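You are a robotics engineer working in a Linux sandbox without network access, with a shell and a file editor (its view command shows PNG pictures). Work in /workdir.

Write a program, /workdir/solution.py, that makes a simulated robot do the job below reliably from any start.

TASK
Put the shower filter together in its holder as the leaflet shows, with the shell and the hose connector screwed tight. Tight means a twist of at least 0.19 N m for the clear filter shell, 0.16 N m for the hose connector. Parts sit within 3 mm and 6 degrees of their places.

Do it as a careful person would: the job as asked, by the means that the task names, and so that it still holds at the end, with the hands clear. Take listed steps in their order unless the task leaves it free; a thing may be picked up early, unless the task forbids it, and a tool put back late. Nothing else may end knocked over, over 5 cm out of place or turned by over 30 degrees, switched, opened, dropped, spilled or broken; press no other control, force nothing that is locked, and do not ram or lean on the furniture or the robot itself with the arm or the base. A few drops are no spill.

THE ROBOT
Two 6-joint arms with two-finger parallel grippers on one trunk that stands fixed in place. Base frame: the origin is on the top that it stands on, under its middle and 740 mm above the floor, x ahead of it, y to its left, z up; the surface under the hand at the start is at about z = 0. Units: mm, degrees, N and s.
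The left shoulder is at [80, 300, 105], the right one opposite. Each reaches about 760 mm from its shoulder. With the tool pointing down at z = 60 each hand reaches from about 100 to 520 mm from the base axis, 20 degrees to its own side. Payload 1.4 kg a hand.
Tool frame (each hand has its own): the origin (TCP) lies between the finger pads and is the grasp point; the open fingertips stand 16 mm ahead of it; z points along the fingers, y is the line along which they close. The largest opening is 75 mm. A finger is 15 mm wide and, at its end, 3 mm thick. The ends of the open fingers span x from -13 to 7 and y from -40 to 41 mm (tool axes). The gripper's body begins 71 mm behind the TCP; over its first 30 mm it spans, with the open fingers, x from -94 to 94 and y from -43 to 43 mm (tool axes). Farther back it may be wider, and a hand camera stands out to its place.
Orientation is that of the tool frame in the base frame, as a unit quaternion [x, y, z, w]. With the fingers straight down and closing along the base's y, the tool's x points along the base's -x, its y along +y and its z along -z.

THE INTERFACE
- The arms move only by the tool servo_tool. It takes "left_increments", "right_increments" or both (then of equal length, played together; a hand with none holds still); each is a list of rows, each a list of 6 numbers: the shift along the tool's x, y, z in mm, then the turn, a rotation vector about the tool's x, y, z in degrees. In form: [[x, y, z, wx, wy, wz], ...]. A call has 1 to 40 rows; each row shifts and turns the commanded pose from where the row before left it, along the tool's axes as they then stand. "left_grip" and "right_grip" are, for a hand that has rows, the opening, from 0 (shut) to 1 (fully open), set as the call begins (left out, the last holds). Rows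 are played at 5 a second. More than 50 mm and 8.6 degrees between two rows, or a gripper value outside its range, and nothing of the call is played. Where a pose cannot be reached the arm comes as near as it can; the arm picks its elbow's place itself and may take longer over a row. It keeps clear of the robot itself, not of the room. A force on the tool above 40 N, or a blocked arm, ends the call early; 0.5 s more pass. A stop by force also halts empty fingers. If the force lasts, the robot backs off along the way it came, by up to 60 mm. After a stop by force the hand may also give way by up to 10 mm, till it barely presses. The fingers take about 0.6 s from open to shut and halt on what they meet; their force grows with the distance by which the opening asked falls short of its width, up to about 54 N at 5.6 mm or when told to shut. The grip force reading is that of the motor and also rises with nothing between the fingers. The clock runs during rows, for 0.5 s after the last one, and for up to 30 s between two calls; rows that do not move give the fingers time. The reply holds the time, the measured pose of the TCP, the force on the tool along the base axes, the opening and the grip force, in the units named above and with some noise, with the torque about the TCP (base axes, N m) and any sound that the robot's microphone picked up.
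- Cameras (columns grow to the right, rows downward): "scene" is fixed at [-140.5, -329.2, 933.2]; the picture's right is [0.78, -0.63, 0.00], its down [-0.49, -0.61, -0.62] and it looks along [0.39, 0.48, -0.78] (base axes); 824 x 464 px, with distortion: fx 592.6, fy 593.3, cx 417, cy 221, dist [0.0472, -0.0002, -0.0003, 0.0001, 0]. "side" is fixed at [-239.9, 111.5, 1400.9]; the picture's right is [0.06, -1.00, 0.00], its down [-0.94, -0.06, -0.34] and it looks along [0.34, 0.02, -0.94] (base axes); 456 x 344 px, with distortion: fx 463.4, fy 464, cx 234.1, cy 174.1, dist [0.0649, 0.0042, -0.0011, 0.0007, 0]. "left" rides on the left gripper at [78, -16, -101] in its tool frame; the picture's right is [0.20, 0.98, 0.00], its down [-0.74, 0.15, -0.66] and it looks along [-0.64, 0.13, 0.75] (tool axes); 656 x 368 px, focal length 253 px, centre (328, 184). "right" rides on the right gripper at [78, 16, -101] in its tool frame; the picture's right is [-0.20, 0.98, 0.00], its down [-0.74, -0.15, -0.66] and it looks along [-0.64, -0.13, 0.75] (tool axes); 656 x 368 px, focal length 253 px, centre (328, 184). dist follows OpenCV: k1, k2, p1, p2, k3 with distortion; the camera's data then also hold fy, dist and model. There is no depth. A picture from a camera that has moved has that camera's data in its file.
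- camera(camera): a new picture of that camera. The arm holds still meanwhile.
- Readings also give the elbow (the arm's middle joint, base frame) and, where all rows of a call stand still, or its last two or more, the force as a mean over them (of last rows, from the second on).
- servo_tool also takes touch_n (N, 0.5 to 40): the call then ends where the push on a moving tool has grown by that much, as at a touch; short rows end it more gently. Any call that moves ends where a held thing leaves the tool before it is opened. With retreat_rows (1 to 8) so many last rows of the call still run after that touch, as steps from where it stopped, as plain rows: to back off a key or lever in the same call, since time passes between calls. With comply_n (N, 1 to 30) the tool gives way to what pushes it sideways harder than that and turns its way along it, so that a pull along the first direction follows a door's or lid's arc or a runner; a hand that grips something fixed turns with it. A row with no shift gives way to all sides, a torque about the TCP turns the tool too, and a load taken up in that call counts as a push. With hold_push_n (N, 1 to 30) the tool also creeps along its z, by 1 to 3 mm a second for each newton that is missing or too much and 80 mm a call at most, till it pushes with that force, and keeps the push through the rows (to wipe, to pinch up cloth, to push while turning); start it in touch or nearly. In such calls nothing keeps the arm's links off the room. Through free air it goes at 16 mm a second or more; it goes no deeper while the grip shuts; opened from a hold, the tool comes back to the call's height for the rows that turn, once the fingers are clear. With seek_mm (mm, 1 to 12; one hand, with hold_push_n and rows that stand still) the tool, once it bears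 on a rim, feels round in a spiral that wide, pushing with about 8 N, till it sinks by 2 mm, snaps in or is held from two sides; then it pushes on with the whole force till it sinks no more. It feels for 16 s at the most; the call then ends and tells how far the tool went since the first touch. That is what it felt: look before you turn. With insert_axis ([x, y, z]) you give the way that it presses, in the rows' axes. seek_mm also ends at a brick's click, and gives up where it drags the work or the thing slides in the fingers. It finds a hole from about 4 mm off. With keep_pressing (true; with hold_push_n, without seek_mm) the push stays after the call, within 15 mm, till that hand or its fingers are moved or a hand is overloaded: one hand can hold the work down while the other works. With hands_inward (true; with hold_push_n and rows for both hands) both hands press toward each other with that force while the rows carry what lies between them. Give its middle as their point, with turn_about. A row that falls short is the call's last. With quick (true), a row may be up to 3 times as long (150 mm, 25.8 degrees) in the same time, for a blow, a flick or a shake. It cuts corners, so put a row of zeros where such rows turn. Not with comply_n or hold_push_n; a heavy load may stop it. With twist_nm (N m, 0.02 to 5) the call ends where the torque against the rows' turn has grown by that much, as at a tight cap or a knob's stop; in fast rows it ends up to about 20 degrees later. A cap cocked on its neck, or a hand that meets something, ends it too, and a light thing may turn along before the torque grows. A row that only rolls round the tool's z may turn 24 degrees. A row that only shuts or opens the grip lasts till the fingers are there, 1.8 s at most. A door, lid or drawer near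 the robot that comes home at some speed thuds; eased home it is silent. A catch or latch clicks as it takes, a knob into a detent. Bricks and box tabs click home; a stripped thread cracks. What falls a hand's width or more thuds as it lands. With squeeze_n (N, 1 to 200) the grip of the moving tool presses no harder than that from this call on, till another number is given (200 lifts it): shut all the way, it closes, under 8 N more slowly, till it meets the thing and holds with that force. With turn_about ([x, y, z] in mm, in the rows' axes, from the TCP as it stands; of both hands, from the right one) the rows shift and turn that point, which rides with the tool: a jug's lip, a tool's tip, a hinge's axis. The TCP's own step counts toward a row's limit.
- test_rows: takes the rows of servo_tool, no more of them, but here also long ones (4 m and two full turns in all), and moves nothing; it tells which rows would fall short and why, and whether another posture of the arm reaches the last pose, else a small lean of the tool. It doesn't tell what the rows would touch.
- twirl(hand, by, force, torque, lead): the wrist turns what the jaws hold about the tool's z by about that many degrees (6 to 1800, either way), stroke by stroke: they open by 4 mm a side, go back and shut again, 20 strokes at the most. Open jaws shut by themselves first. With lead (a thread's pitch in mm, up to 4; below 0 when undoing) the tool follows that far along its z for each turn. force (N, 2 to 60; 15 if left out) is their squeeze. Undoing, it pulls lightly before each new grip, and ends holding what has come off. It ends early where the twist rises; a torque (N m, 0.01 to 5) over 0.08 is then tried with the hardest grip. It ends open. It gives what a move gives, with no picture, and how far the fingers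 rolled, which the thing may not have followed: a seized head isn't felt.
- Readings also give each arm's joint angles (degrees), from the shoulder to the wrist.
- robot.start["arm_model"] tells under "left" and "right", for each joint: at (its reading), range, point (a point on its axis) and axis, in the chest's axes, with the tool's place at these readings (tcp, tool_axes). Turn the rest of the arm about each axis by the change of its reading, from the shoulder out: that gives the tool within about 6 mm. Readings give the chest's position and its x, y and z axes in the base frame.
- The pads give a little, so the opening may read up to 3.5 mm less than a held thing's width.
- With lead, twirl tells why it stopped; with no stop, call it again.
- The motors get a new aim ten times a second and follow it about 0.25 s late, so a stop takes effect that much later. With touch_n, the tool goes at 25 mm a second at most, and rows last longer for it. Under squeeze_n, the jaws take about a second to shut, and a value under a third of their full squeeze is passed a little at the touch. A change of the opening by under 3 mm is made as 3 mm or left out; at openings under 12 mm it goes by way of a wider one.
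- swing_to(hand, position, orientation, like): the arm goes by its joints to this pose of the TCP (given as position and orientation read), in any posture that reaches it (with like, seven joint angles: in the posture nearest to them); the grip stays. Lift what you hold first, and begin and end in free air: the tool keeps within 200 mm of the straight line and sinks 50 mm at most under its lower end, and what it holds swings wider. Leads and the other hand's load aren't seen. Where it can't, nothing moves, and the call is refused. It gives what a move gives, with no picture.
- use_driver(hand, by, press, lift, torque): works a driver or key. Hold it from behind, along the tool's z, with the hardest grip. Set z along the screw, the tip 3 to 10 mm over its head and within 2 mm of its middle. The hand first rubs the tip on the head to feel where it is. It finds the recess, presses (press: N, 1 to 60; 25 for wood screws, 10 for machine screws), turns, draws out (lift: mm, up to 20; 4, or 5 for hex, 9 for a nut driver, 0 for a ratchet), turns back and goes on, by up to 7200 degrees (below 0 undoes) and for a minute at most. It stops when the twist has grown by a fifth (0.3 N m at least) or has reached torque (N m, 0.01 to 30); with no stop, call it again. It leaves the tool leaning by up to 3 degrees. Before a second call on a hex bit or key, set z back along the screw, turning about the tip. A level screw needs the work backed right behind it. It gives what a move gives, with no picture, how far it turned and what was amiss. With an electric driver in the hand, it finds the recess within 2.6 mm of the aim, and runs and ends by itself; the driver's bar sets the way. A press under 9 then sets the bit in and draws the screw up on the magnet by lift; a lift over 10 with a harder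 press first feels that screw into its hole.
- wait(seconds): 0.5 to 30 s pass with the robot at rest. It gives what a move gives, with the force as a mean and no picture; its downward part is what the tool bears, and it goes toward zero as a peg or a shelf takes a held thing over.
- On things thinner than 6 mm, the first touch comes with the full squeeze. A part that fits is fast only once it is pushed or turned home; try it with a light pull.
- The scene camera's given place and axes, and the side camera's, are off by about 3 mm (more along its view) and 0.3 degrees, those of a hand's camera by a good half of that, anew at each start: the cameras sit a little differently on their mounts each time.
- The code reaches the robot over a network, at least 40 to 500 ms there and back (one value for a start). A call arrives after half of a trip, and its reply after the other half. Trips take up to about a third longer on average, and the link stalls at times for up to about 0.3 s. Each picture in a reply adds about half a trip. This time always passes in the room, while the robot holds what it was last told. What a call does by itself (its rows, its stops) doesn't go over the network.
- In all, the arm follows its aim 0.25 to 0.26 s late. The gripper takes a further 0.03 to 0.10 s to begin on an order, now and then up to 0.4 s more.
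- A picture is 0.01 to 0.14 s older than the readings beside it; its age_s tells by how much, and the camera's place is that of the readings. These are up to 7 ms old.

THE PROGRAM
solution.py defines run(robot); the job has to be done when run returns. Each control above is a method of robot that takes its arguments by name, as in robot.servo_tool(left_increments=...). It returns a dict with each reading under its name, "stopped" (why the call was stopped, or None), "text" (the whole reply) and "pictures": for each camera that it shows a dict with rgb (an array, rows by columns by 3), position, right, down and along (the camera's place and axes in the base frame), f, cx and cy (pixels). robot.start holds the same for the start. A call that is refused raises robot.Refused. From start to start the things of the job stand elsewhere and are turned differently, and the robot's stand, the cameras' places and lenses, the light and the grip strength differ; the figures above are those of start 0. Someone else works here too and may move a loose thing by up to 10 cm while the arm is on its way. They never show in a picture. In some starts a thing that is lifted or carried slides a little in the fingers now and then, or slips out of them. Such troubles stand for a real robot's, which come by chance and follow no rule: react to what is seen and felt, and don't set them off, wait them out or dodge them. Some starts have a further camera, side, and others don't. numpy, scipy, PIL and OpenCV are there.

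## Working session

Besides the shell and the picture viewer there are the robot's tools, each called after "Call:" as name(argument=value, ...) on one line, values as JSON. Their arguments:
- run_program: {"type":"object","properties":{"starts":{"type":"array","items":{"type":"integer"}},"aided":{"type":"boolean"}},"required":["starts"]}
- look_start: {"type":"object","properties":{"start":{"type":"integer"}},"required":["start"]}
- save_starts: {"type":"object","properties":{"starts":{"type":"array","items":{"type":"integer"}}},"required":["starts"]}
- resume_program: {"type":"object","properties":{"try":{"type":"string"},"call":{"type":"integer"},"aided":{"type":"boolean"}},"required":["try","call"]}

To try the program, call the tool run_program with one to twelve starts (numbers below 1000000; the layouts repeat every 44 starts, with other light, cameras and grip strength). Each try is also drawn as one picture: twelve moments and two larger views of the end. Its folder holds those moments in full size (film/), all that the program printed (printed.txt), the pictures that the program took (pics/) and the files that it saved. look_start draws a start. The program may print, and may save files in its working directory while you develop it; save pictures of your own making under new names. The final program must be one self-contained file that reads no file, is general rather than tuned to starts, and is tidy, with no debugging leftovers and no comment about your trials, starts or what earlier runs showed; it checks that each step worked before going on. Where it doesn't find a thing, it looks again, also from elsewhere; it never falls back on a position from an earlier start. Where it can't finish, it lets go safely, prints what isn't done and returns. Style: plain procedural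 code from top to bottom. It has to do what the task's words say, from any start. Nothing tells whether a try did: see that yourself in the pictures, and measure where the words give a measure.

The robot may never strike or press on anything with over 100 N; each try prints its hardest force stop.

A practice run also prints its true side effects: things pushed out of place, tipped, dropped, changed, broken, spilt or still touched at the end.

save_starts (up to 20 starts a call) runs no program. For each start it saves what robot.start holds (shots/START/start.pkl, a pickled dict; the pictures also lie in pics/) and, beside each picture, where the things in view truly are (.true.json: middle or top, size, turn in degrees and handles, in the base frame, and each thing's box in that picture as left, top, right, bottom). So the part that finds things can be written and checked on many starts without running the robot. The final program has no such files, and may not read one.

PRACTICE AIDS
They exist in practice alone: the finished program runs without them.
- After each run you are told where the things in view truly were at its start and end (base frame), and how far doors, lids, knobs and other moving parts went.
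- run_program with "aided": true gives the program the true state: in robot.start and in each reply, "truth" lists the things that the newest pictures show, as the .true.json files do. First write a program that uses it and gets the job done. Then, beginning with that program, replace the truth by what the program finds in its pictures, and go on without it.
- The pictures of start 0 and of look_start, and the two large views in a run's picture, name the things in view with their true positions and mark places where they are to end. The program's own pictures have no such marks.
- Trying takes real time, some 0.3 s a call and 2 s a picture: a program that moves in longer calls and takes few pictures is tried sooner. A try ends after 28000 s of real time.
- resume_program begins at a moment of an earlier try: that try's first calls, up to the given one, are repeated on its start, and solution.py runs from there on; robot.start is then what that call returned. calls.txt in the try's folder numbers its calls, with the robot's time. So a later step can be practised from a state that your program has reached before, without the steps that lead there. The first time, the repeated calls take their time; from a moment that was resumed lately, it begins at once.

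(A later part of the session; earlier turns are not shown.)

View /workdir/runs/036_start500005/film.png

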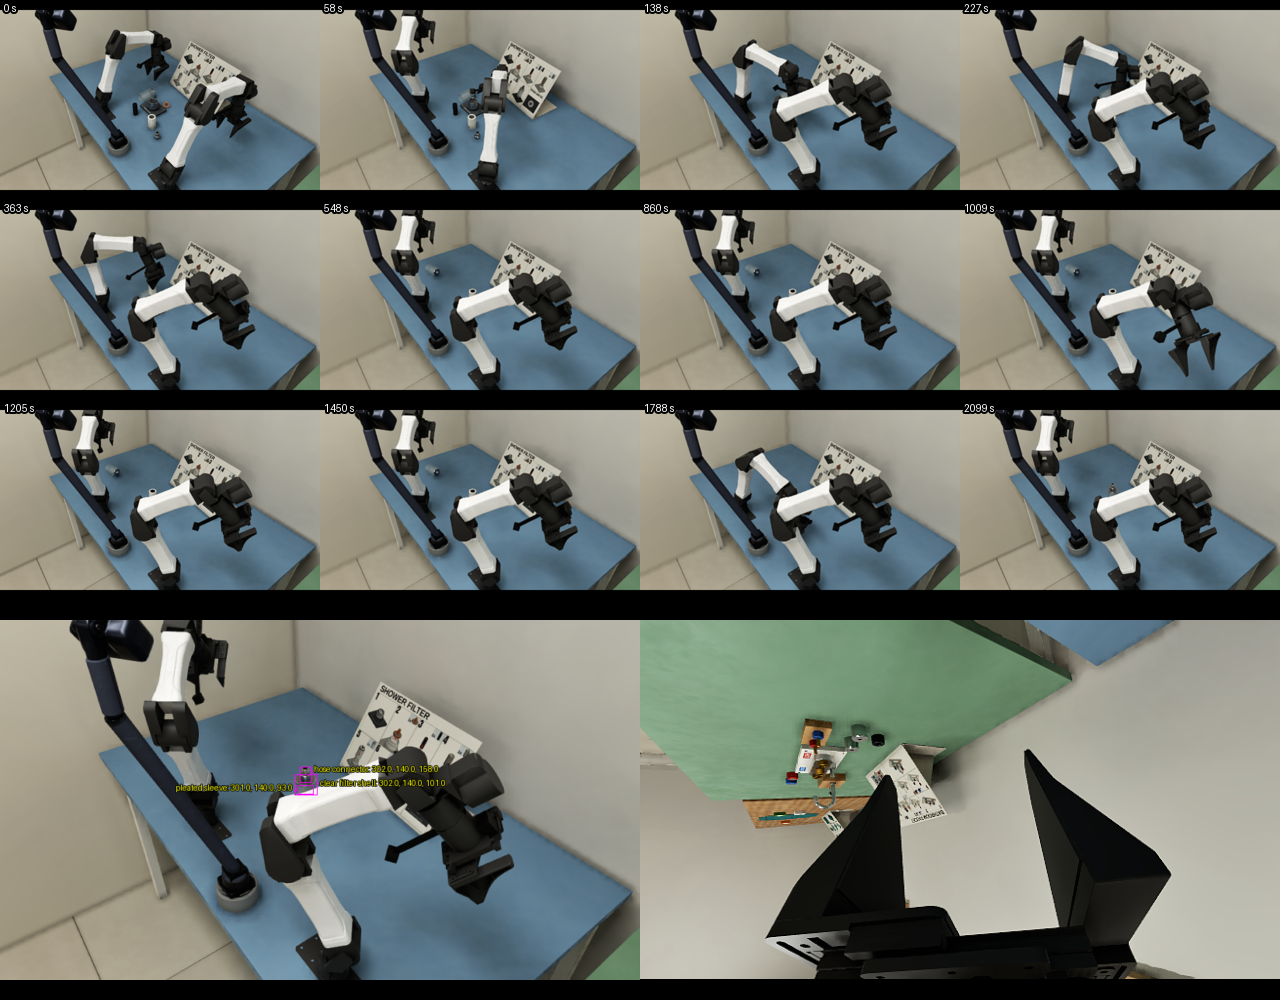

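```bash
cd /workdir && cat lib/e_find.py; grep -n "camera\|left the tool" runs/036_start500005/calls.txt | cut -c1-160 | head -150
```

```text
# ---------------------------------------------------------------- finding things anywhere on the table

REACHABLE = np.array([[-40.0, -620.0], [690.0, 620.0]])
FOOT_PLATE = np.array([(x, y, z) for x in (22, 102) for y in (194, 406) for z in (0, 8)], float)
LEAFLET_CORNERS = LEAFLET * [(x, y, z) for x, z in ((-1, 0), (0.39, 1), (1, 0)) for y in (-1, 1)]
CIRCLE = turn(2, np.arange(0, 360, 15))[..., 0]
PLAINEST_FIRST = ["strainer", "sleeve", "core", "shell", "connector"]


def hulls(name):
    """A thing's convex pieces, each as points."""
    if name == "leaflet":
        return [LEAFLET_CORNERS]
    pieces = [np.vstack([r * CIRCLE + z * UP for z in (z0, z1)]) for r, z0, z1 in SHAPES[name].solids]
    if name == "holder":
        pieces.append(PLATE * [(x, y, z) for x in (-1, 1) for y in (-1, 1) for z in (0, 1)])
    return pieces


def paint(view, mask, pieces, pose, corner=(0, 0)):
    """Fills the outlines of convex pieces at a pose into a mask whose corner lies at that pixel."""
    for piece in pieces:
        seen = apply(inv(view.pose) @ pose, piece)
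        front, back = seen[seen[:, 2] > 20], seen[seen[:, 2] <= 20, None]
        if len(front):
            cuts = front + (back - front) * (front[:, 2:] - 20) / (front[:, 2:] - back[..., 2:])
            uv = (pixels(view, np.vstack([front, *cuts])) - corner).clip(-15000, 15000)
            cv2.fillConvexPoly(mask, cv2.convexHull((8 * uv).round().astype(np.int32)), 1, shift=3)
    return mask


def robot_mask(view):
    """The pixels that show the robot itself."""
    mask = 1 - view.free
    balls = [MAST_BALLS]
    for hand in SIDE:
        paint(view, mask, [FOOT_PLATE * [1, SIDE[hand], 1]], np.eye(4))
        balls.append(stand_balls(hand, true_joints(hand)))
        middles, radii = arm_balls(hand, true_joints(hand), job.arms[hand].opening, job.arms[hand].load)
        balls.append(np.c_[middles, radii][-8 if hand == view.camera else 0:])
    for *middle, r in np.vstack(balls):
        ray = middle - view.pose[:3, 3]
        across = np.linalg.svd(ray[None])[2][1:]
        if norm(ray) > r + 40:
            paint(view, mask, [middle + (r + 14) * CIRCLE[:, :2] @ across], np.eye(4))
    return mask


def on_table(view, uv, height):
    """Where the rays of pixels reach that height."""
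    rays = np.concatenate([uv, np.ones_like(uv[..., :1])], -1) @ (view.pose[:3, :3] @ inv(view.lens)).T
    return view.pose[:3, 3] + rays * (height - view.pose[2, 3]) / np.minimum(rays[..., 2:], -1e-3)


def in_reach(places, more=0):
    """Which places lie on the bench and within reach, or so much farther."""
    low, high = np.maximum(REACHABLE[0] - [0, more], bench()[0]), np.minimum(REACHABLE[1] + more, bench()[1])
    return ((places[..., :2] > low) & (places[..., :2] < high)).all(-1)


def ramp(value, zero, one):
    return np.clip((value - zero) / (one - zero), 0, 1).astype(np.float32)


def sort_colours(view):
    """Adds to a view how much each pixel looks like the table and like each thing."""
    rgb = cv2.GaussianBlur(view.rgb.astype(np.float32), (0, 0), 0.6) + 8
    light, blue = np.log(rgb.mean(-1)), np.log(rgb[..., 2] / rgb[..., 0])
    places = on_table(view, np.dstack(np.meshgrid(np.arange(light.shape[1]), np.arange(light.shape[0]))), 0.0)
    view.robot, view.beyond = robot_mask(view), ~in_reach(places, 40)
    table = ~view.beyond & (view.robot == 0) & (blue > 0.08)
    table &= blue > 0.75 * np.median(np.append(blue[table], 0.4))

    def usual(values):
        overall = np.median(np.append(values[table], 0.4))
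        return (cv2.blur(values * table, (101, 101)) + 0.02 * overall) / (cv2.blur(1.0 * table, (101, 101)) + 0.02)

    glare = ramp(np.exp(usual(light)), 135, 195)
    light, blue = light - usual(light), (blue - usual(blue)) / (1 - 0.3 * glare)
    rough = view.rough = np.sqrt(np.abs(cv2.blur(light ** 2, (5, 5)) - cv2.blur(light, (5, 5)) ** 2))
    view.table = ramp(blue, -0.19, -0.09) * ramp(light, -1.2, -0.8) * ramp(light, 0.55, 0.35)
    other, black = 1 - view.table, ramp(light, -0.95, -1.35)
    orange = cv2.dilate(ramp(blue, -0.65, -0.95) * ramp(light, -1.2, -0.7), np.ones((5, 5)))
    plain = other * (1 - orange)
    grain = view.lens[0, 0] / max(view.pose[2, 3], 120)
    busy, near_busy = (ramp(cv2.GaussianBlur(np.minimum(rough, 0.3), (0, 0), size * grain), low, high)
                       for size, low, high in ((2.2, 0.06, 0.17), (5.5, 0.03, 0.11)))
    chrome = np.maximum(near_busy * ramp(view.pose[2, 3], 340, 270), 0.4) * plain * (1 - 0.6 * black)
    view.like = {"leaflet": other * (0.5 + 0.5 * ramp(light, -0.3, 0.1)),
                 "holder": plain * np.maximum(ramp(light, 0.0, -0.3), 0.6 * ramp(rough, 0.1, 0.25)),
                 "strainer": other * (0.3 + 0.7 * orange) * (1 - black),
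                 "core": np.maximum(black, other * ramp(light, -0.6, -0.9)),
                 "sleeve": plain * np.maximum(ramp(blue, -0.27, -0.39) * ramp(light + 0.3 * glare, -0.6, 0.0), 0.35),
                 "shell": np.maximum(other, ramp(blue, -0.05, -0.12)) * (1 - orange) * (1 - black)
                 * (0.7 + 0.3 * ramp(blue, -0.46, -0.36) * ramp(light, -0.7, -0.3)),
                 "connector": np.maximum(chrome, busy) * (1 - orange)}
    view.table *= view.free


def evidence(view, name):
    """For each pixel, what speaks for its lying inside a thing's outline, and just outside it."""
    if not hasattr(view, "like"):
        sort_colours(view)
    taken = np.zeros_like(view.free)
    for other, pose in job.things.items():
        if other != name:
            paint(view, taken, [1.06 * LEAFLET_CORNERS] if other == "leaflet" else hulls(other), pose)
    open_ = (cv2.dilate(taken, np.ones((5, 5), np.uint8)) | view.robot | view.beyond) == 0
    like = view.like[name]
    return np.dstack([open_ * (1.4 * like - 0.4) * (1 - view.table * (like < 0.5)) - view.table * (like < 0.5),
                      -0.8 * open_ * (like + 1 - view.table) / 2]).astype(np.float32)


def match(view, gains, name, pose, slack):
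    """How well a picture bears out a thing within so many mm of a pose (1 at best), and where it fits best."""
    pieces = hulls(name)
    points = np.vstack(pieces)
    middle = (points.min(0) + points.max(0)) / 2
    size, middle = norm(points - middle, axis=1).max(), apply(pose, middle[None])[0]
    ray = apply(inv(view.pose), middle[None])[0]
    if ray[2] < 0.5 * size + 20:
        return 0.0, pose
    cell = size / (36 if name == "leaflet" else 18)
    half, play = int(1.15 * size / cell) + 5, int(slack / cell) + 1
    swing = Rotation.align_vectors([ray], [UP])[0].as_matrix()
    aimed = SimpleNamespace(pose=view.pose @ frame(axes=swing),
                            lens=np.array([[norm(ray) / cell, 0, half + play], [0, norm(ray) / cell, half + play],
                                           [0, 0, 1]]))
    patch = cv2.warpPerspective(gains, aimed.lens @ swing.T @ inv(view.lens), (2 * (half + play) + 1,) * 2)
    inside = paint(aimed, np.zeros((2 * half + 1,) * 2, np.uint8), pieces, pose, (play, play))
    rim = cv2.dilate(inside, np.ones((9, 9), np.uint8)) - cv2.dilate(inside, np.ones((3, 3), np.uint8))
    if name == "shell" and upright(pose):  # From above, its clear wall hardly shows: its cap has to tell.
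        inside = inside + 5 * paint(aimed, np.zeros_like(inside), pieces[1:], pose, (play, play))
    template = np.dstack([inside / inside.sum(), rim / max(rim.sum(), 1)]).astype(np.float32)
    shifts = np.hypot(*np.mgrid[-play:play + 1, -play:play + 1]) / play
    _, score, _, at = cv2.minMaxLoc(cv2.matchTemplate(patch, template, cv2.TM_CCORR) - 0.02 * shifts ** 2)
    shift = on_table(aimed, np.array(at) + half, middle[2]) - middle
    return score, frame(shift * [1, 1, 0] * (norm(shift) < 5 * (slack + cell))) @ pose


def spots(view, gains, name):
    """The places on the table where a picture has the most of a thing's look."""
    if name == "leaflet":
        return [np.array([x, y, 0.0]) for x in (460, 560, 660) for y in range(-400, 401, 100)]
    part = SHAPES[name]
    width = 0.5 * part.radius * view.lens[0, 0] / max(1.25 * view.pose[2, 3], 150)
    heat, found = cv2.GaussianBlur(np.maximum(gains[..., 0], 0) ** 2, (0, 0), max(width, 1.5)), []
    for _ in range(8):
        _, top, _, at = cv2.minMaxLoc(heat)
        cv2.circle(heat, at, int(4 * width) + 2, 0, -1)
        if top > 0.08:
            found.append(on_table(view, np.array(at), min(part.height / 2, 30)) * [1, 1, 0])
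    return found


def grounded(name, pose):
    """The pose raised or lowered so that the part just touches the table."""
    return rise(-apply(pose, np.vstack(hulls(name)))[:, 2].min()) @ pose


def resting(name, tilt):
    """A part's poses on the table at this tilt, with its middle over the origin."""
    pose = grounded(name, frame(axes=turn(1, tilt)) @ rise(-SHAPES[name].height / 2))
    return spin(np.arange(0, 360, 15) if tilt % 180 else [0]) @ pose


def middle_of(name, pose):
    return pose[:3, 3] + pose[:3, 2] * (SHAPES[name].height / 2 if name in SHAPES else 0)


def about_middle(name, pose, angle):
    """The pose turned about the upright line through the thing's middle."""
    middle = frame(middle_of(name, pose))
    return middle @ spin(angle) @ inv(middle) @ pose


def upright(pose):
    return pose[2, 2] > 0.9


def detect(name, views):
    """The pose of a thing that the pictures bear out best, and how well."""
    gains = [evidence(view, name) for view in views]
    if name in PARTS:
        rests = np.concatenate([resting(name, tilt) for tilt in SHAPES[name].rests])
    else:
        rests = spin(np.arange(-32, 33, 8) if name == "leaflet" else np.arange(-90, 90, 10))
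    trials = []
    for view, gain in zip(views, gains):
        for spot in spots(view, gain, name):
            slack = 60 if name == "leaflet" else 0.4 * SHAPES[name].height + 8
            score, pose = max((match(view, gain, name, frame(spot) @ rest, slack) for rest in rests),
                              key=lambda m: m[0])
            passed = any(norm(pose[:2, 3] - place[:2]) < 90 for other, place in job.passed if other == name)
            if score > 0.1 and in_reach(pose[:3, 3], 40 if name == "leaflet" else 0) and not passed:
                trials.append((score, view, gain, pose))
    best, most = None, 0.0
    for _, view, gain, pose in sorted(trials, key=lambda t: -t[0])[:8]:
        for step in (3.0, 1.5):
            turned = [about_middle(name, pose, step * k) for k in (0, -1, 1)]
            pose = max((match(view, gain, name, p, 12) for p in turned), key=lambda m: m[0])[1]
        matches = [match(other, other_gain, name, pose, max(other.slack, view.slack))
                   for other, other_gain in zip(views, gains)]
        scores = np.array([score for score, _ in matches])
        if scores.sum() > most:
            weights = np.maximum(scores, 0) ** 3 / np.array([other.slack for other in views]) ** 2
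            best, most = frame(np.average([p[:3, 3] for _, p in matches], 0, weights), pose[:3, :3]), scores.sum()
    return best, most


def fit_on_table(view, name, pose):
    """Fits the edges of a loose part near a pose."""
    if abs(pose[2, 2]) > 0.9:
        return locate(view, name, pose, [8, 8, 2.5, 0.5, 0.5, 0.01], 8)
    return locate(view, name, pose, [2.5, 8, 8, 8, 0.5, 0.01], 8,
                  [about_middle(name, pose, angle) for angle in (-5, 0, 5)])


def fit_leaning(view, name, flat):
    """Betters the fit of a loose part where it leans on a thing or on the robot, or rests on the holder's plate."""
    middle = frame(middle_of(name, flat.pose))
    gaps = [distance_to(other, pose, middle[:3, 3]) for other, pose in job.things.items() if other != name]
    if min(gaps + [middle[0, 3] - FOOT_PLATE[:, 0].max()]) > np.hypot(SHAPES[name].radius, SHAPES[name].height / 2) + 8:
        return flat
    leans = [spin(way) @ frame(axes=turn(0, lean)) @ spin(-way) for way in range(0, 360, 45) for lean in (12, 28)]
    trials = [grounded(name, middle @ lean @ inv(middle) @ flat.pose) for lean in leans] + [rise(PLATE[2]) @ flat.pose]
    fit = locate(view, name, flat.pose, [20, 20, 20, 20, 20, 0.01], 22, trials)
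    turned, raised = norm(nudge_of(inv(flat.pose) @ fit.pose)[3:]), fit.pose[2, 3] - grounded(name, fit.pose)[2, 3]
    if fit.support > max(1.25 * flat.support, 0.22) and -5 < raised < 16 and (turned > 7 or raised > 6):
        return SimpleNamespace(pose=fit.pose, support=fit.support / 1.15)
    return flat


def see_part(view, name, slack):
    """Measures a loose part within so many mm of where it is thought to be. Returns how well it is borne out."""
    score, pose = match(view, evidence(view, name), name, job.things[name], slack)
    fit = max((fit_on_table(view, name, start) for start in (pose, job.things[name])), key=lambda fit: fit.support)
    print("   see_part", name, round(score, 2), round(fit.support, 2))
    merit = max(score + fit.support, 2.2 * fit.support if fit.points > 50 else -1)
    if merit > 0.5:
        job.things[name] = fit.pose if fit.support > 0.12 else pose
    return merit


def glitter(view, pose):
    """How much glitters where the shell at this pose has its metal band and its threaded stub."""
    rings = [(r * CIRCLE + z * UP) for r, z in ((28.5, 86.5), (6.0, 93.0), (6.0, 98.0))]
    shares = []
    for points in (rings[0], np.vstack(rings[1:])):
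        seen = apply(inv(view.pose) @ pose, points)
        u, v = pixels(view, seen[usable(view, seen)]).round().astype(int).T
        shares.append(ramp(view.rough[v, u], 0.06, 0.2).sum() / max(len(u), 8))
    return np.mean(shares)


def likely_rests(view, gains, name, place):
    """The poses in which a part at this place may rest, going by its patch of colour and by its edges."""
    for tilt in SHAPES[name].rests:
        rests = frame(place * [1, 1, 0]) @ resting(name, tilt)
        best = max((match(view, gains, name, rest, 15) for rest in rests), key=lambda m: m[0])[1]
        yield best
        if len(rests) > 1:
            yield about_middle(name, best, 180)
            if name in ("strainer", "connector"):
                yield from (grounded(name, pose) for pose in search(view, name, rests, 16, in_view(), 2))


def likeness(view, gains, name, fit):
    """How well a close picture bears a fit out. A fallen connector mirrors the table and so has faint edges."""
    merit = match(view, gains, name, fit.pose, 2)[0] + 1.5 * fit.support
    if name == "shell":
        return merit + 0.6 * glitter(view, fit.pose)
    return merit + (0.05 if upright(fit.pose) else 0.15 if name == "connector" else 0.0)


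def recognise(view, name):
    """Seeks a part in the whole of a close picture, standing, lying or leaning. Returns whether it is there."""
    gains, (pose, score) = evidence(view, name), detect(name, [view])
    guesses = [job.things[name], *(likely_rests(view, gains, name, middle_of(name, pose)) if score > 0.2 else [])]
    ranked = []
    for guess in guesses:
        fit = fit_leaning(view, name, fit_on_table(view, name, match(view, gains, name, guess, 25)[1]))
        ranked.append((likeness(view, gains, name, fit), fit.pose))
        print("   guess", np.round([ranked[-1][0], fit.support], 2), middle_of(name, fit.pose).round(), fit.pose[:3, 2].round(1))
    merit, pose = max(ranked, key=lambda r: r[0])
    there = merit > 0.85 * job.demands[name]
    if there:
        job.things[name] = pose
    return there


def inspect(name, hand):
    """Has a close look at a part and its neighbours, from a second side too if need be. Returns whether it is there."""
    roll = None
    for _ in range(4):
        middle = middle_of(name, job.things[name])
        q = viewpoint(hand, middle, 170, roll)
        if q is None:
            hand = other_hand(hand)
            continue
        park(other_hand(hand))
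        travel(hand, q, FULL_OPENING)
        view = look(hand)
        for other in PARTS:
            if other in job.things and other != name and other not in job.seated and upright(job.things[other]):
                see_part(view, other, 16)
        if recognise(view, name):
            if norm(middle_of(name, job.things[name]) - middle) < 35:
                return True
        elif roll is None:
            roll = q[5] - np.copysign(80, q[5])
        else:
            break
    del job.things[name]
    return False


def fixed_views():
    """The pictures of the fixed cameras, with both arms out of the way."""
    for hand in SIDE:
        park(hand)
    return [look(camera) for camera in job.cameras]


def survey_views(marks, hands=SIDE):
    """Yields pictures of the whole table from the raised hands, first those that show the most of these points."""
    def shown(hand, q):
        seen = apply(inv(camera_pose(hand, q, 0)), marks)
        return (usable(job.arms[hand].open_view, seen) / norm(seen, axis=1)).sum()

    stations = [(hand, RAISED + [swing * SIDE[hand], 0, 0, 0, -38 * way * SIDE[hand], 90 * way * SIDE[hand]])
                for hand in hands
                for swing, way in ((-75, 1), (-35, 1), (10, 1), (55, -1), (-100, -1), (-55, -1), (-10, -1))]
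    for hand, q in sorted(stations, key=lambda station: -shown(*station)):
        if clearance(hand, q, FULL_OPENING, planned=True) > 15:
            park(other_hand(hand))
            travel(hand, q, FULL_OPENING)
            yield look(hand)


def round_about(place):
    return place * [1, 1, 0] + np.vstack([60 * CIRCLE[::4], 150 * CIRCLE[::2]])


def nearer_hand(place):
    return "left" if place[1] > 0 else "right"


def find(name):
    """Seeks a part with the fixed cameras, then with those of the hands, and has a close look at each likely spot.

    After a search in vain, the next one is content with a poorer likeness and passes over no place.
    """
    near = job.last_seen.get(name, job.things["holder"][:3, 3])
    for views in chain([fixed_views()], ([view] for view in survey_views(round_about(near)))):
        pose, score = detect(name, views)
        if score > 0.25 * job.demands[name]:
            job.things[name] = pose
            if inspect(name, nearer_hand(pose[:3, 3])):
                return
    job.demands[name], job.passed = max(job.demands[name] - 0.15, 0.7), []
    raise Trouble("the %s is nowhere to be seen" % name)


def note_things(views, names):
    """Enters what the pictures show of these things."""
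    for name in names:
        pose, score = detect(name, views)
        if score > (0.5 if name == "holder" else 0.3 if name == "leaflet" else 0.4):
            job.things[name] = pose
            if name == "holder":
                job.holder_guess, job.holder_doubt = pose, 0.6 * min(view.slack for view in views)


def meet_holder():
    """Lets both arms learn from the holder. Returns whether one did; if not, what was seen is not to be trusted."""
    first = nearer_hand(job.things["holder"][:3, 3])
    job.hands = [hand for hand in (first, other_hand(first)) if learn_arm(hand)]
    if not job.hands:
        job.things = {}
        for arm in job.arms.values():
            arm.sightings = []
    return bool(job.hands)


def survey():
    """Finds the things roughly, learns from the holder where the hands truly are, and then looks at them all again."""
    fixed = [make_view(job.robot.start["pictures"][camera], camera) for camera in job.cameras]
    for view in fixed:
        sort_colours(view)
    for hand in SIDE:
        follow(hand, joint_line(hand, [true_joints(hand), LIFTED, parked(hand)]))
    fixed += fixed_views()
    from_hands = accumulate([view] for view in survey_views(round_about(np.array([400.0, 0.0, 0.0]))))
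    for count, views in enumerate(chain([fixed], from_hands)):
        note_things(views, [name for name in ["leaflet", "holder"] + PLAINEST_FIRST if name not in job.things])
        if "holder" in job.things and ("leaflet" in job.things or count > 3) and meet_holder():
            break
    else:
        raise Trouble("the holder is nowhere to be seen")
    if job.holder_doubt < 10:
        job.shift = frame(job.things["holder"][:3, 3] - job.holder_guess[:3, 3])
        for view in fixed:
            view.pose = job.shift @ view.pose
    marks = round_about(job.things["holder"][:3, 3])
    if "leaflet" in job.things:
        marks = np.vstack([marks, apply(job.things["leaflet"], np.tile(LEAFLET_CORNERS, (3, 1)))])
    views = fixed + [view for hand in job.hands for view in islice(survey_views(marks, [hand]), 1)]
    job.things = {name: pose for name, pose in job.things.items() if name not in PARTS}
    note_things(views, ["leaflet"] + PLAINEST_FIRST)
    for name in sorted(set(PARTS) & set(job.things), key=lambda name: -job.things[name][1, 3]):
        inspect(name, nearer_hand(job.things[name][:3, 3]))


3:3 8.9 s camera
4:4 9.2 s camera
6:6 23.4 s camera
8:8 28.7 s camera
10:10 34.5 s camera
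12:12 39.0 s camera
15:15 53.0 s camera
17:17 58.1 s camera
19:19 63.2 s camera
21:21 67.6 s camera
24:24 81.9 s camera
27:27 95.3 s camera
30:30 119.9 s camera
32:32 126.9 s camera
34:34 133.2 s camera
36:36 138.2 s camera
39:39 151.3 s camera
42:42 167.2 s camera
46:46 174.4 s camera
49:49 178.9 s camera
53:53 185.3 s camera
55:55 188.9 s camera
58:58 194.2 s camera
67:67 211.3 s camera
72:72 220.2 s camera
78:78 230.8 s camera
80:80 235.8 s camera
84:84 245.1 s camera
87:87 249.4 s camera
90:90 253.7 s camera
92:92 257.8 s camera
102:102 277.4 s camera
107:107 286.2 s camera
114:114 301.9 s camera
116:116 308.9 s camera
122:122 320.1 s camera
125:125 324.6 s camera
131:131 334.6 s camera
133:133 340.1 s camera
140:140 353.3 s camera
143:143 357.9 s camera
148:148 368.0 s camera
154:154 381.5 s camera
156:156 385.8 s camera
158:158 389.5 s camera
162:162 396.1 s camera
169:169 408.1 s camera
171:171 417.1 s camera
177:177 428.5 s camera
182:182 439.4 s camera
185:185 444.2 s camera
193:193 461.9 s camera
195:195 467.9 s camera
196:196 468.1 s camera
198:198 472.2 s camera
202:202 481.2 s camera
205:205 485.6 s camera
212:212 497.7 s camera
217:217 508.8 s camera
219:219 514.7 s camera
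220:220 514.9 s camera
223:223 524.9 s camera
227:227 541.2 s camera
231:231 555.7 s camera
233:233 564.8 s camera
237:237 580.9 s camera
241:241 597.8 s camera
245:245 612.7 s camera
247:247 617.0 s camera
249:249 620.0 s camera
252:252 631.7 s camera
254:254 638.5 s camera
258:258 654.0 s camera
261:261 664.5 s camera
263:263 668.3 s camera
267:267 681.1 s camera
269:269 687.0 s camera
270:270 687.3 s camera
273:273 697.3 s camera
277:277 713.5 s camera
281:281 727.9 s camera
284:284 737.9 s camera
288:288 754.0 s camera
292:292 770.8 s camera
296:296 785.7 s camera
298:298 790.0 s camera
300:300 793.0 s camera
303:303 804.6 s camera
305:305 811.4 s camera
309:309 826.9 s camera
312:312 837.5 s camera
314:314 841.3 s camera
318:318 853.9 s camera
320:320 859.8 s camera
321:321 860.0 s camera
324:324 870.1 s camera
328:328 886.3 s camera
332:332 900.7 s camera
334:334 909.7 s camera
338:338 925.8 s camera
342:342 942.6 s camera
346:346 957.7 s camera
348:348 962.0 s camera
350:350 965.0 s camera
353:353 976.6 s camera
355:355 983.4 s camera
359:359 998.9 s camera
362:362 1009.4 s camera
364:364 1013.2 s camera
368:368 1026.1 s camera
370:370 1032.0 s camera
371:371 1032.2 s camera
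374:374 1042.2 s camera
378:378 1058.5 s camera
382:382 1072.9 s camera
385:385 1082.8 s camera
389:389 1099.0 s camera
393:393 1115.7 s camera
397:397 1130.6 s camera
399:399 1135.0 s camera
401:401 1137.9 s camera
404:404 1149.3 s camera
406:406 1155.9 s camera
410:410 1171.4 s camera
413:413 1182.0 s camera
415:415 1186.0 s camera
419:419 1198.6 s camera
421:421 1204.6 s camera
422:422 1204.8 s camera
425:425 1214.9 s camera
429:429 1231.1 s camera
433:433 1245.5 s camera
435:435 1254.6 s camera
439:439 1270.7 s camera
443:443 1287.4 s camera
447:447 1302.4 s camera
449:449 1306.7 s camera
451:451 1309.7 s camera
454:454 1321.3 s camera
456:456 1328.0 s camera
460:460 1343.5 s camera
463:463 1354.1 s camera
465:465 1357.8 s camera
469:469 1370.5 s camera
471:471 1376.5 s camera
472:472 1376.8 s camera
475:475 1386.8 s camera
479:479 1403.0 s camera
483:483 1417.4 s camera
485:485 1426.4 s camera
```

```bash
cd /workdir && ls runs/036_start500005/pics | sed -n 95,190p | grep png | tr '\n' ' '; cat pv.py; cat env.py; sed -n 185,270p runs/036_start500005/calls.txt | cut -c1-200
```

```text
188_left.png 190_left.png 194_left.png 202_left.png 204_left.png 211_left.png 216_left.png 219_left.png 228_left.png 230_scene.png 231_side.png 233_left.png 237_left.png 240_left.png 248_left.png 253_left.png 255_scene.png 256_side.png 259_right.png 263_left.png 268_right.png 270_right.png 275_left.png 279_right.png 284_left.png 286_left.png 288_left.png 291_left.png 293_left.png 298_right.png 301_right.png 303_right.png 307_left.png 310_scene.png 311_side.png 314_right.png 318_left.png 323_right.png 326_right.png 330_left.png 335_right.png 339_left.png 341_left.png 343_left.png 346_left.png 349_left.png 353_right.png 356_right.png from env import *
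ims=[];lab=[]
for a in sys.argv[1:]:
    r,ks=a.split(':'); L=loadrun('runs/'+r)
    for k in ks.split(','):
        im=cv2.imread(L['files'][int(k)]+'.png'); ims.append(cv2.resize(im,(656,368))); lab.append(f'{r} {k}')
mont(ims,'v/a.png',2,labels=lab)
from dev import *
import glob,sys,os
for f in sorted(glob.glob('/workdir/'+os.environ.get('LIB','lib')+'/[a-z]_*.py')): exec(compile(open(f).read(),f,'exec'))
_h=open('/workdir/devp/hook.py').read()
exec(_h[_h.index('def overlay'):_h.index('_locate = locate')]); exec(_h[_h.index('NAMES = '):])
def rundir(r): return glob.glob(f'/workdir/runs/{r}*')[0] if not os.path.isdir(str(r)) else r
def loadrun(r):
    d=rundir(r); L=pickle.load(open(d+'/log.pkl','rb')); L['dir']=d
    fs=sorted((f[:-4] for f in glob.glob(d+'/pics/*.png') if not os.path.basename(f).startswith('000')),key=lambda f:int(os.path.basename(f).split('_')[0]))
    calls=[i+1 for i,r in enumerate(L['rec']) if r[0]=='camera']
    L['files']=dict(zip(calls[::-1],fs[::-1])); return L
def fitview(L,F):
    p=loadpic(L['files'][F['pic']])
    v=make_view(p,'x'); v.camera=F['camera']; v.pose=F['vpose']; v.free=np.unpackbits(F['free'])[:v.free.size].reshape(v.free.shape)
    return v
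job.shift=np.eye(4)
def snapview(L,k):
    """restores the job as it was at picture k and returns the view"""
    job.demands=dict.fromkeys(PARTS,1.0); job.passed=[]; vars(job).update(pickle.loads(L["snap"][k])); cam=L['rec'][k-1][1]['camera']
    return make_view(loadpic(L['files'][k]),cam)
185 444.2 s camera
186 446.6 s servo_tool
187 448.6 s servo_tool
188 450.7 s servo_tool
189 453.5 s servo_tool
190 455.8 s servo_tool
191 456.7 s swing_to
192 461.8 s servo_tool
193 461.9 s camera
194 467.7 s servo_tool
195 467.9 s camera
196 468.1 s camera
197 472.1 s servo_tool
198 472.2 s camera
199 478.2 s servo_tool
200 479.6 s servo_tool
201 481.1 s servo_tool
202 481.2 s camera
203 483.0 s servo_tool
204 485.5 s servo_tool
205 485.6 s camera
206 487.4 s servo_tool
207 489.5 s servo_tool
208 491.6 s servo_tool
209 493.6 s servo_tool
210 495.7 s servo_tool
211 497.6 s servo_tool
212 497.7 s camera
213 501.3 s servo_tool
214 503.6 s servo_tool
215 504.5 s swing_to
216 508.6 s servo_tool
217 508.8 s camera
218 514.5 s servo_tool
219 514.7 s camera
220 514.9 s camera
221 516.1 s swing_to
222 524.8 s servo_tool
223 524.9 s camera
224 533.9 s servo_tool
225 534.7 s swing_to
226 541.0 s servo_tool
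227 541.2 s camera
228 547.8 s servo_tool
229 548.7 s swing_to
230 555.6 s servo_tool
231 555.7 s camera
232 564.6 s servo_tool
233 564.8 s camera
234 572.4 s servo_tool
235 573.3 s swing_to
236 580.8 s servo_tool
237 580.9 s camera
238 588.5 s servo_tool
239 589.4 s swing_to
240 597.6 s servo_tool
241 597.8 s camera
242 606.0 s servo_tool
243 606.9 s swing_to
244 612.5 s servo_tool
245 612.7 s camera
246 616.9 s servo_tool
247 617.0 s camera
248 619.8 s servo_tool
249 620.0 s camera
250 628.8 s servo_tool
251 631.5 s servo_tool
252 631.7 s camera
253 638.3 s servo_tool
254 638.5 s camera
255 647.3 s servo_tool
256 648.2 s swing_to
257 653.9 s servo_tool
258 654.0 s camera
259 662.9 s servo_tool
260 664.3 s servo_tool
261 664.5 s camera
262 668.1 s servo_tool
263 668.3 s camera
264 674.8 s servo_tool
265 675.7 s swing_to
266 680.9 s servo_tool
267 681.1 s camera
268 686.9 s servo_tool
269 687.0 s camera
270 687.3 s camera
```

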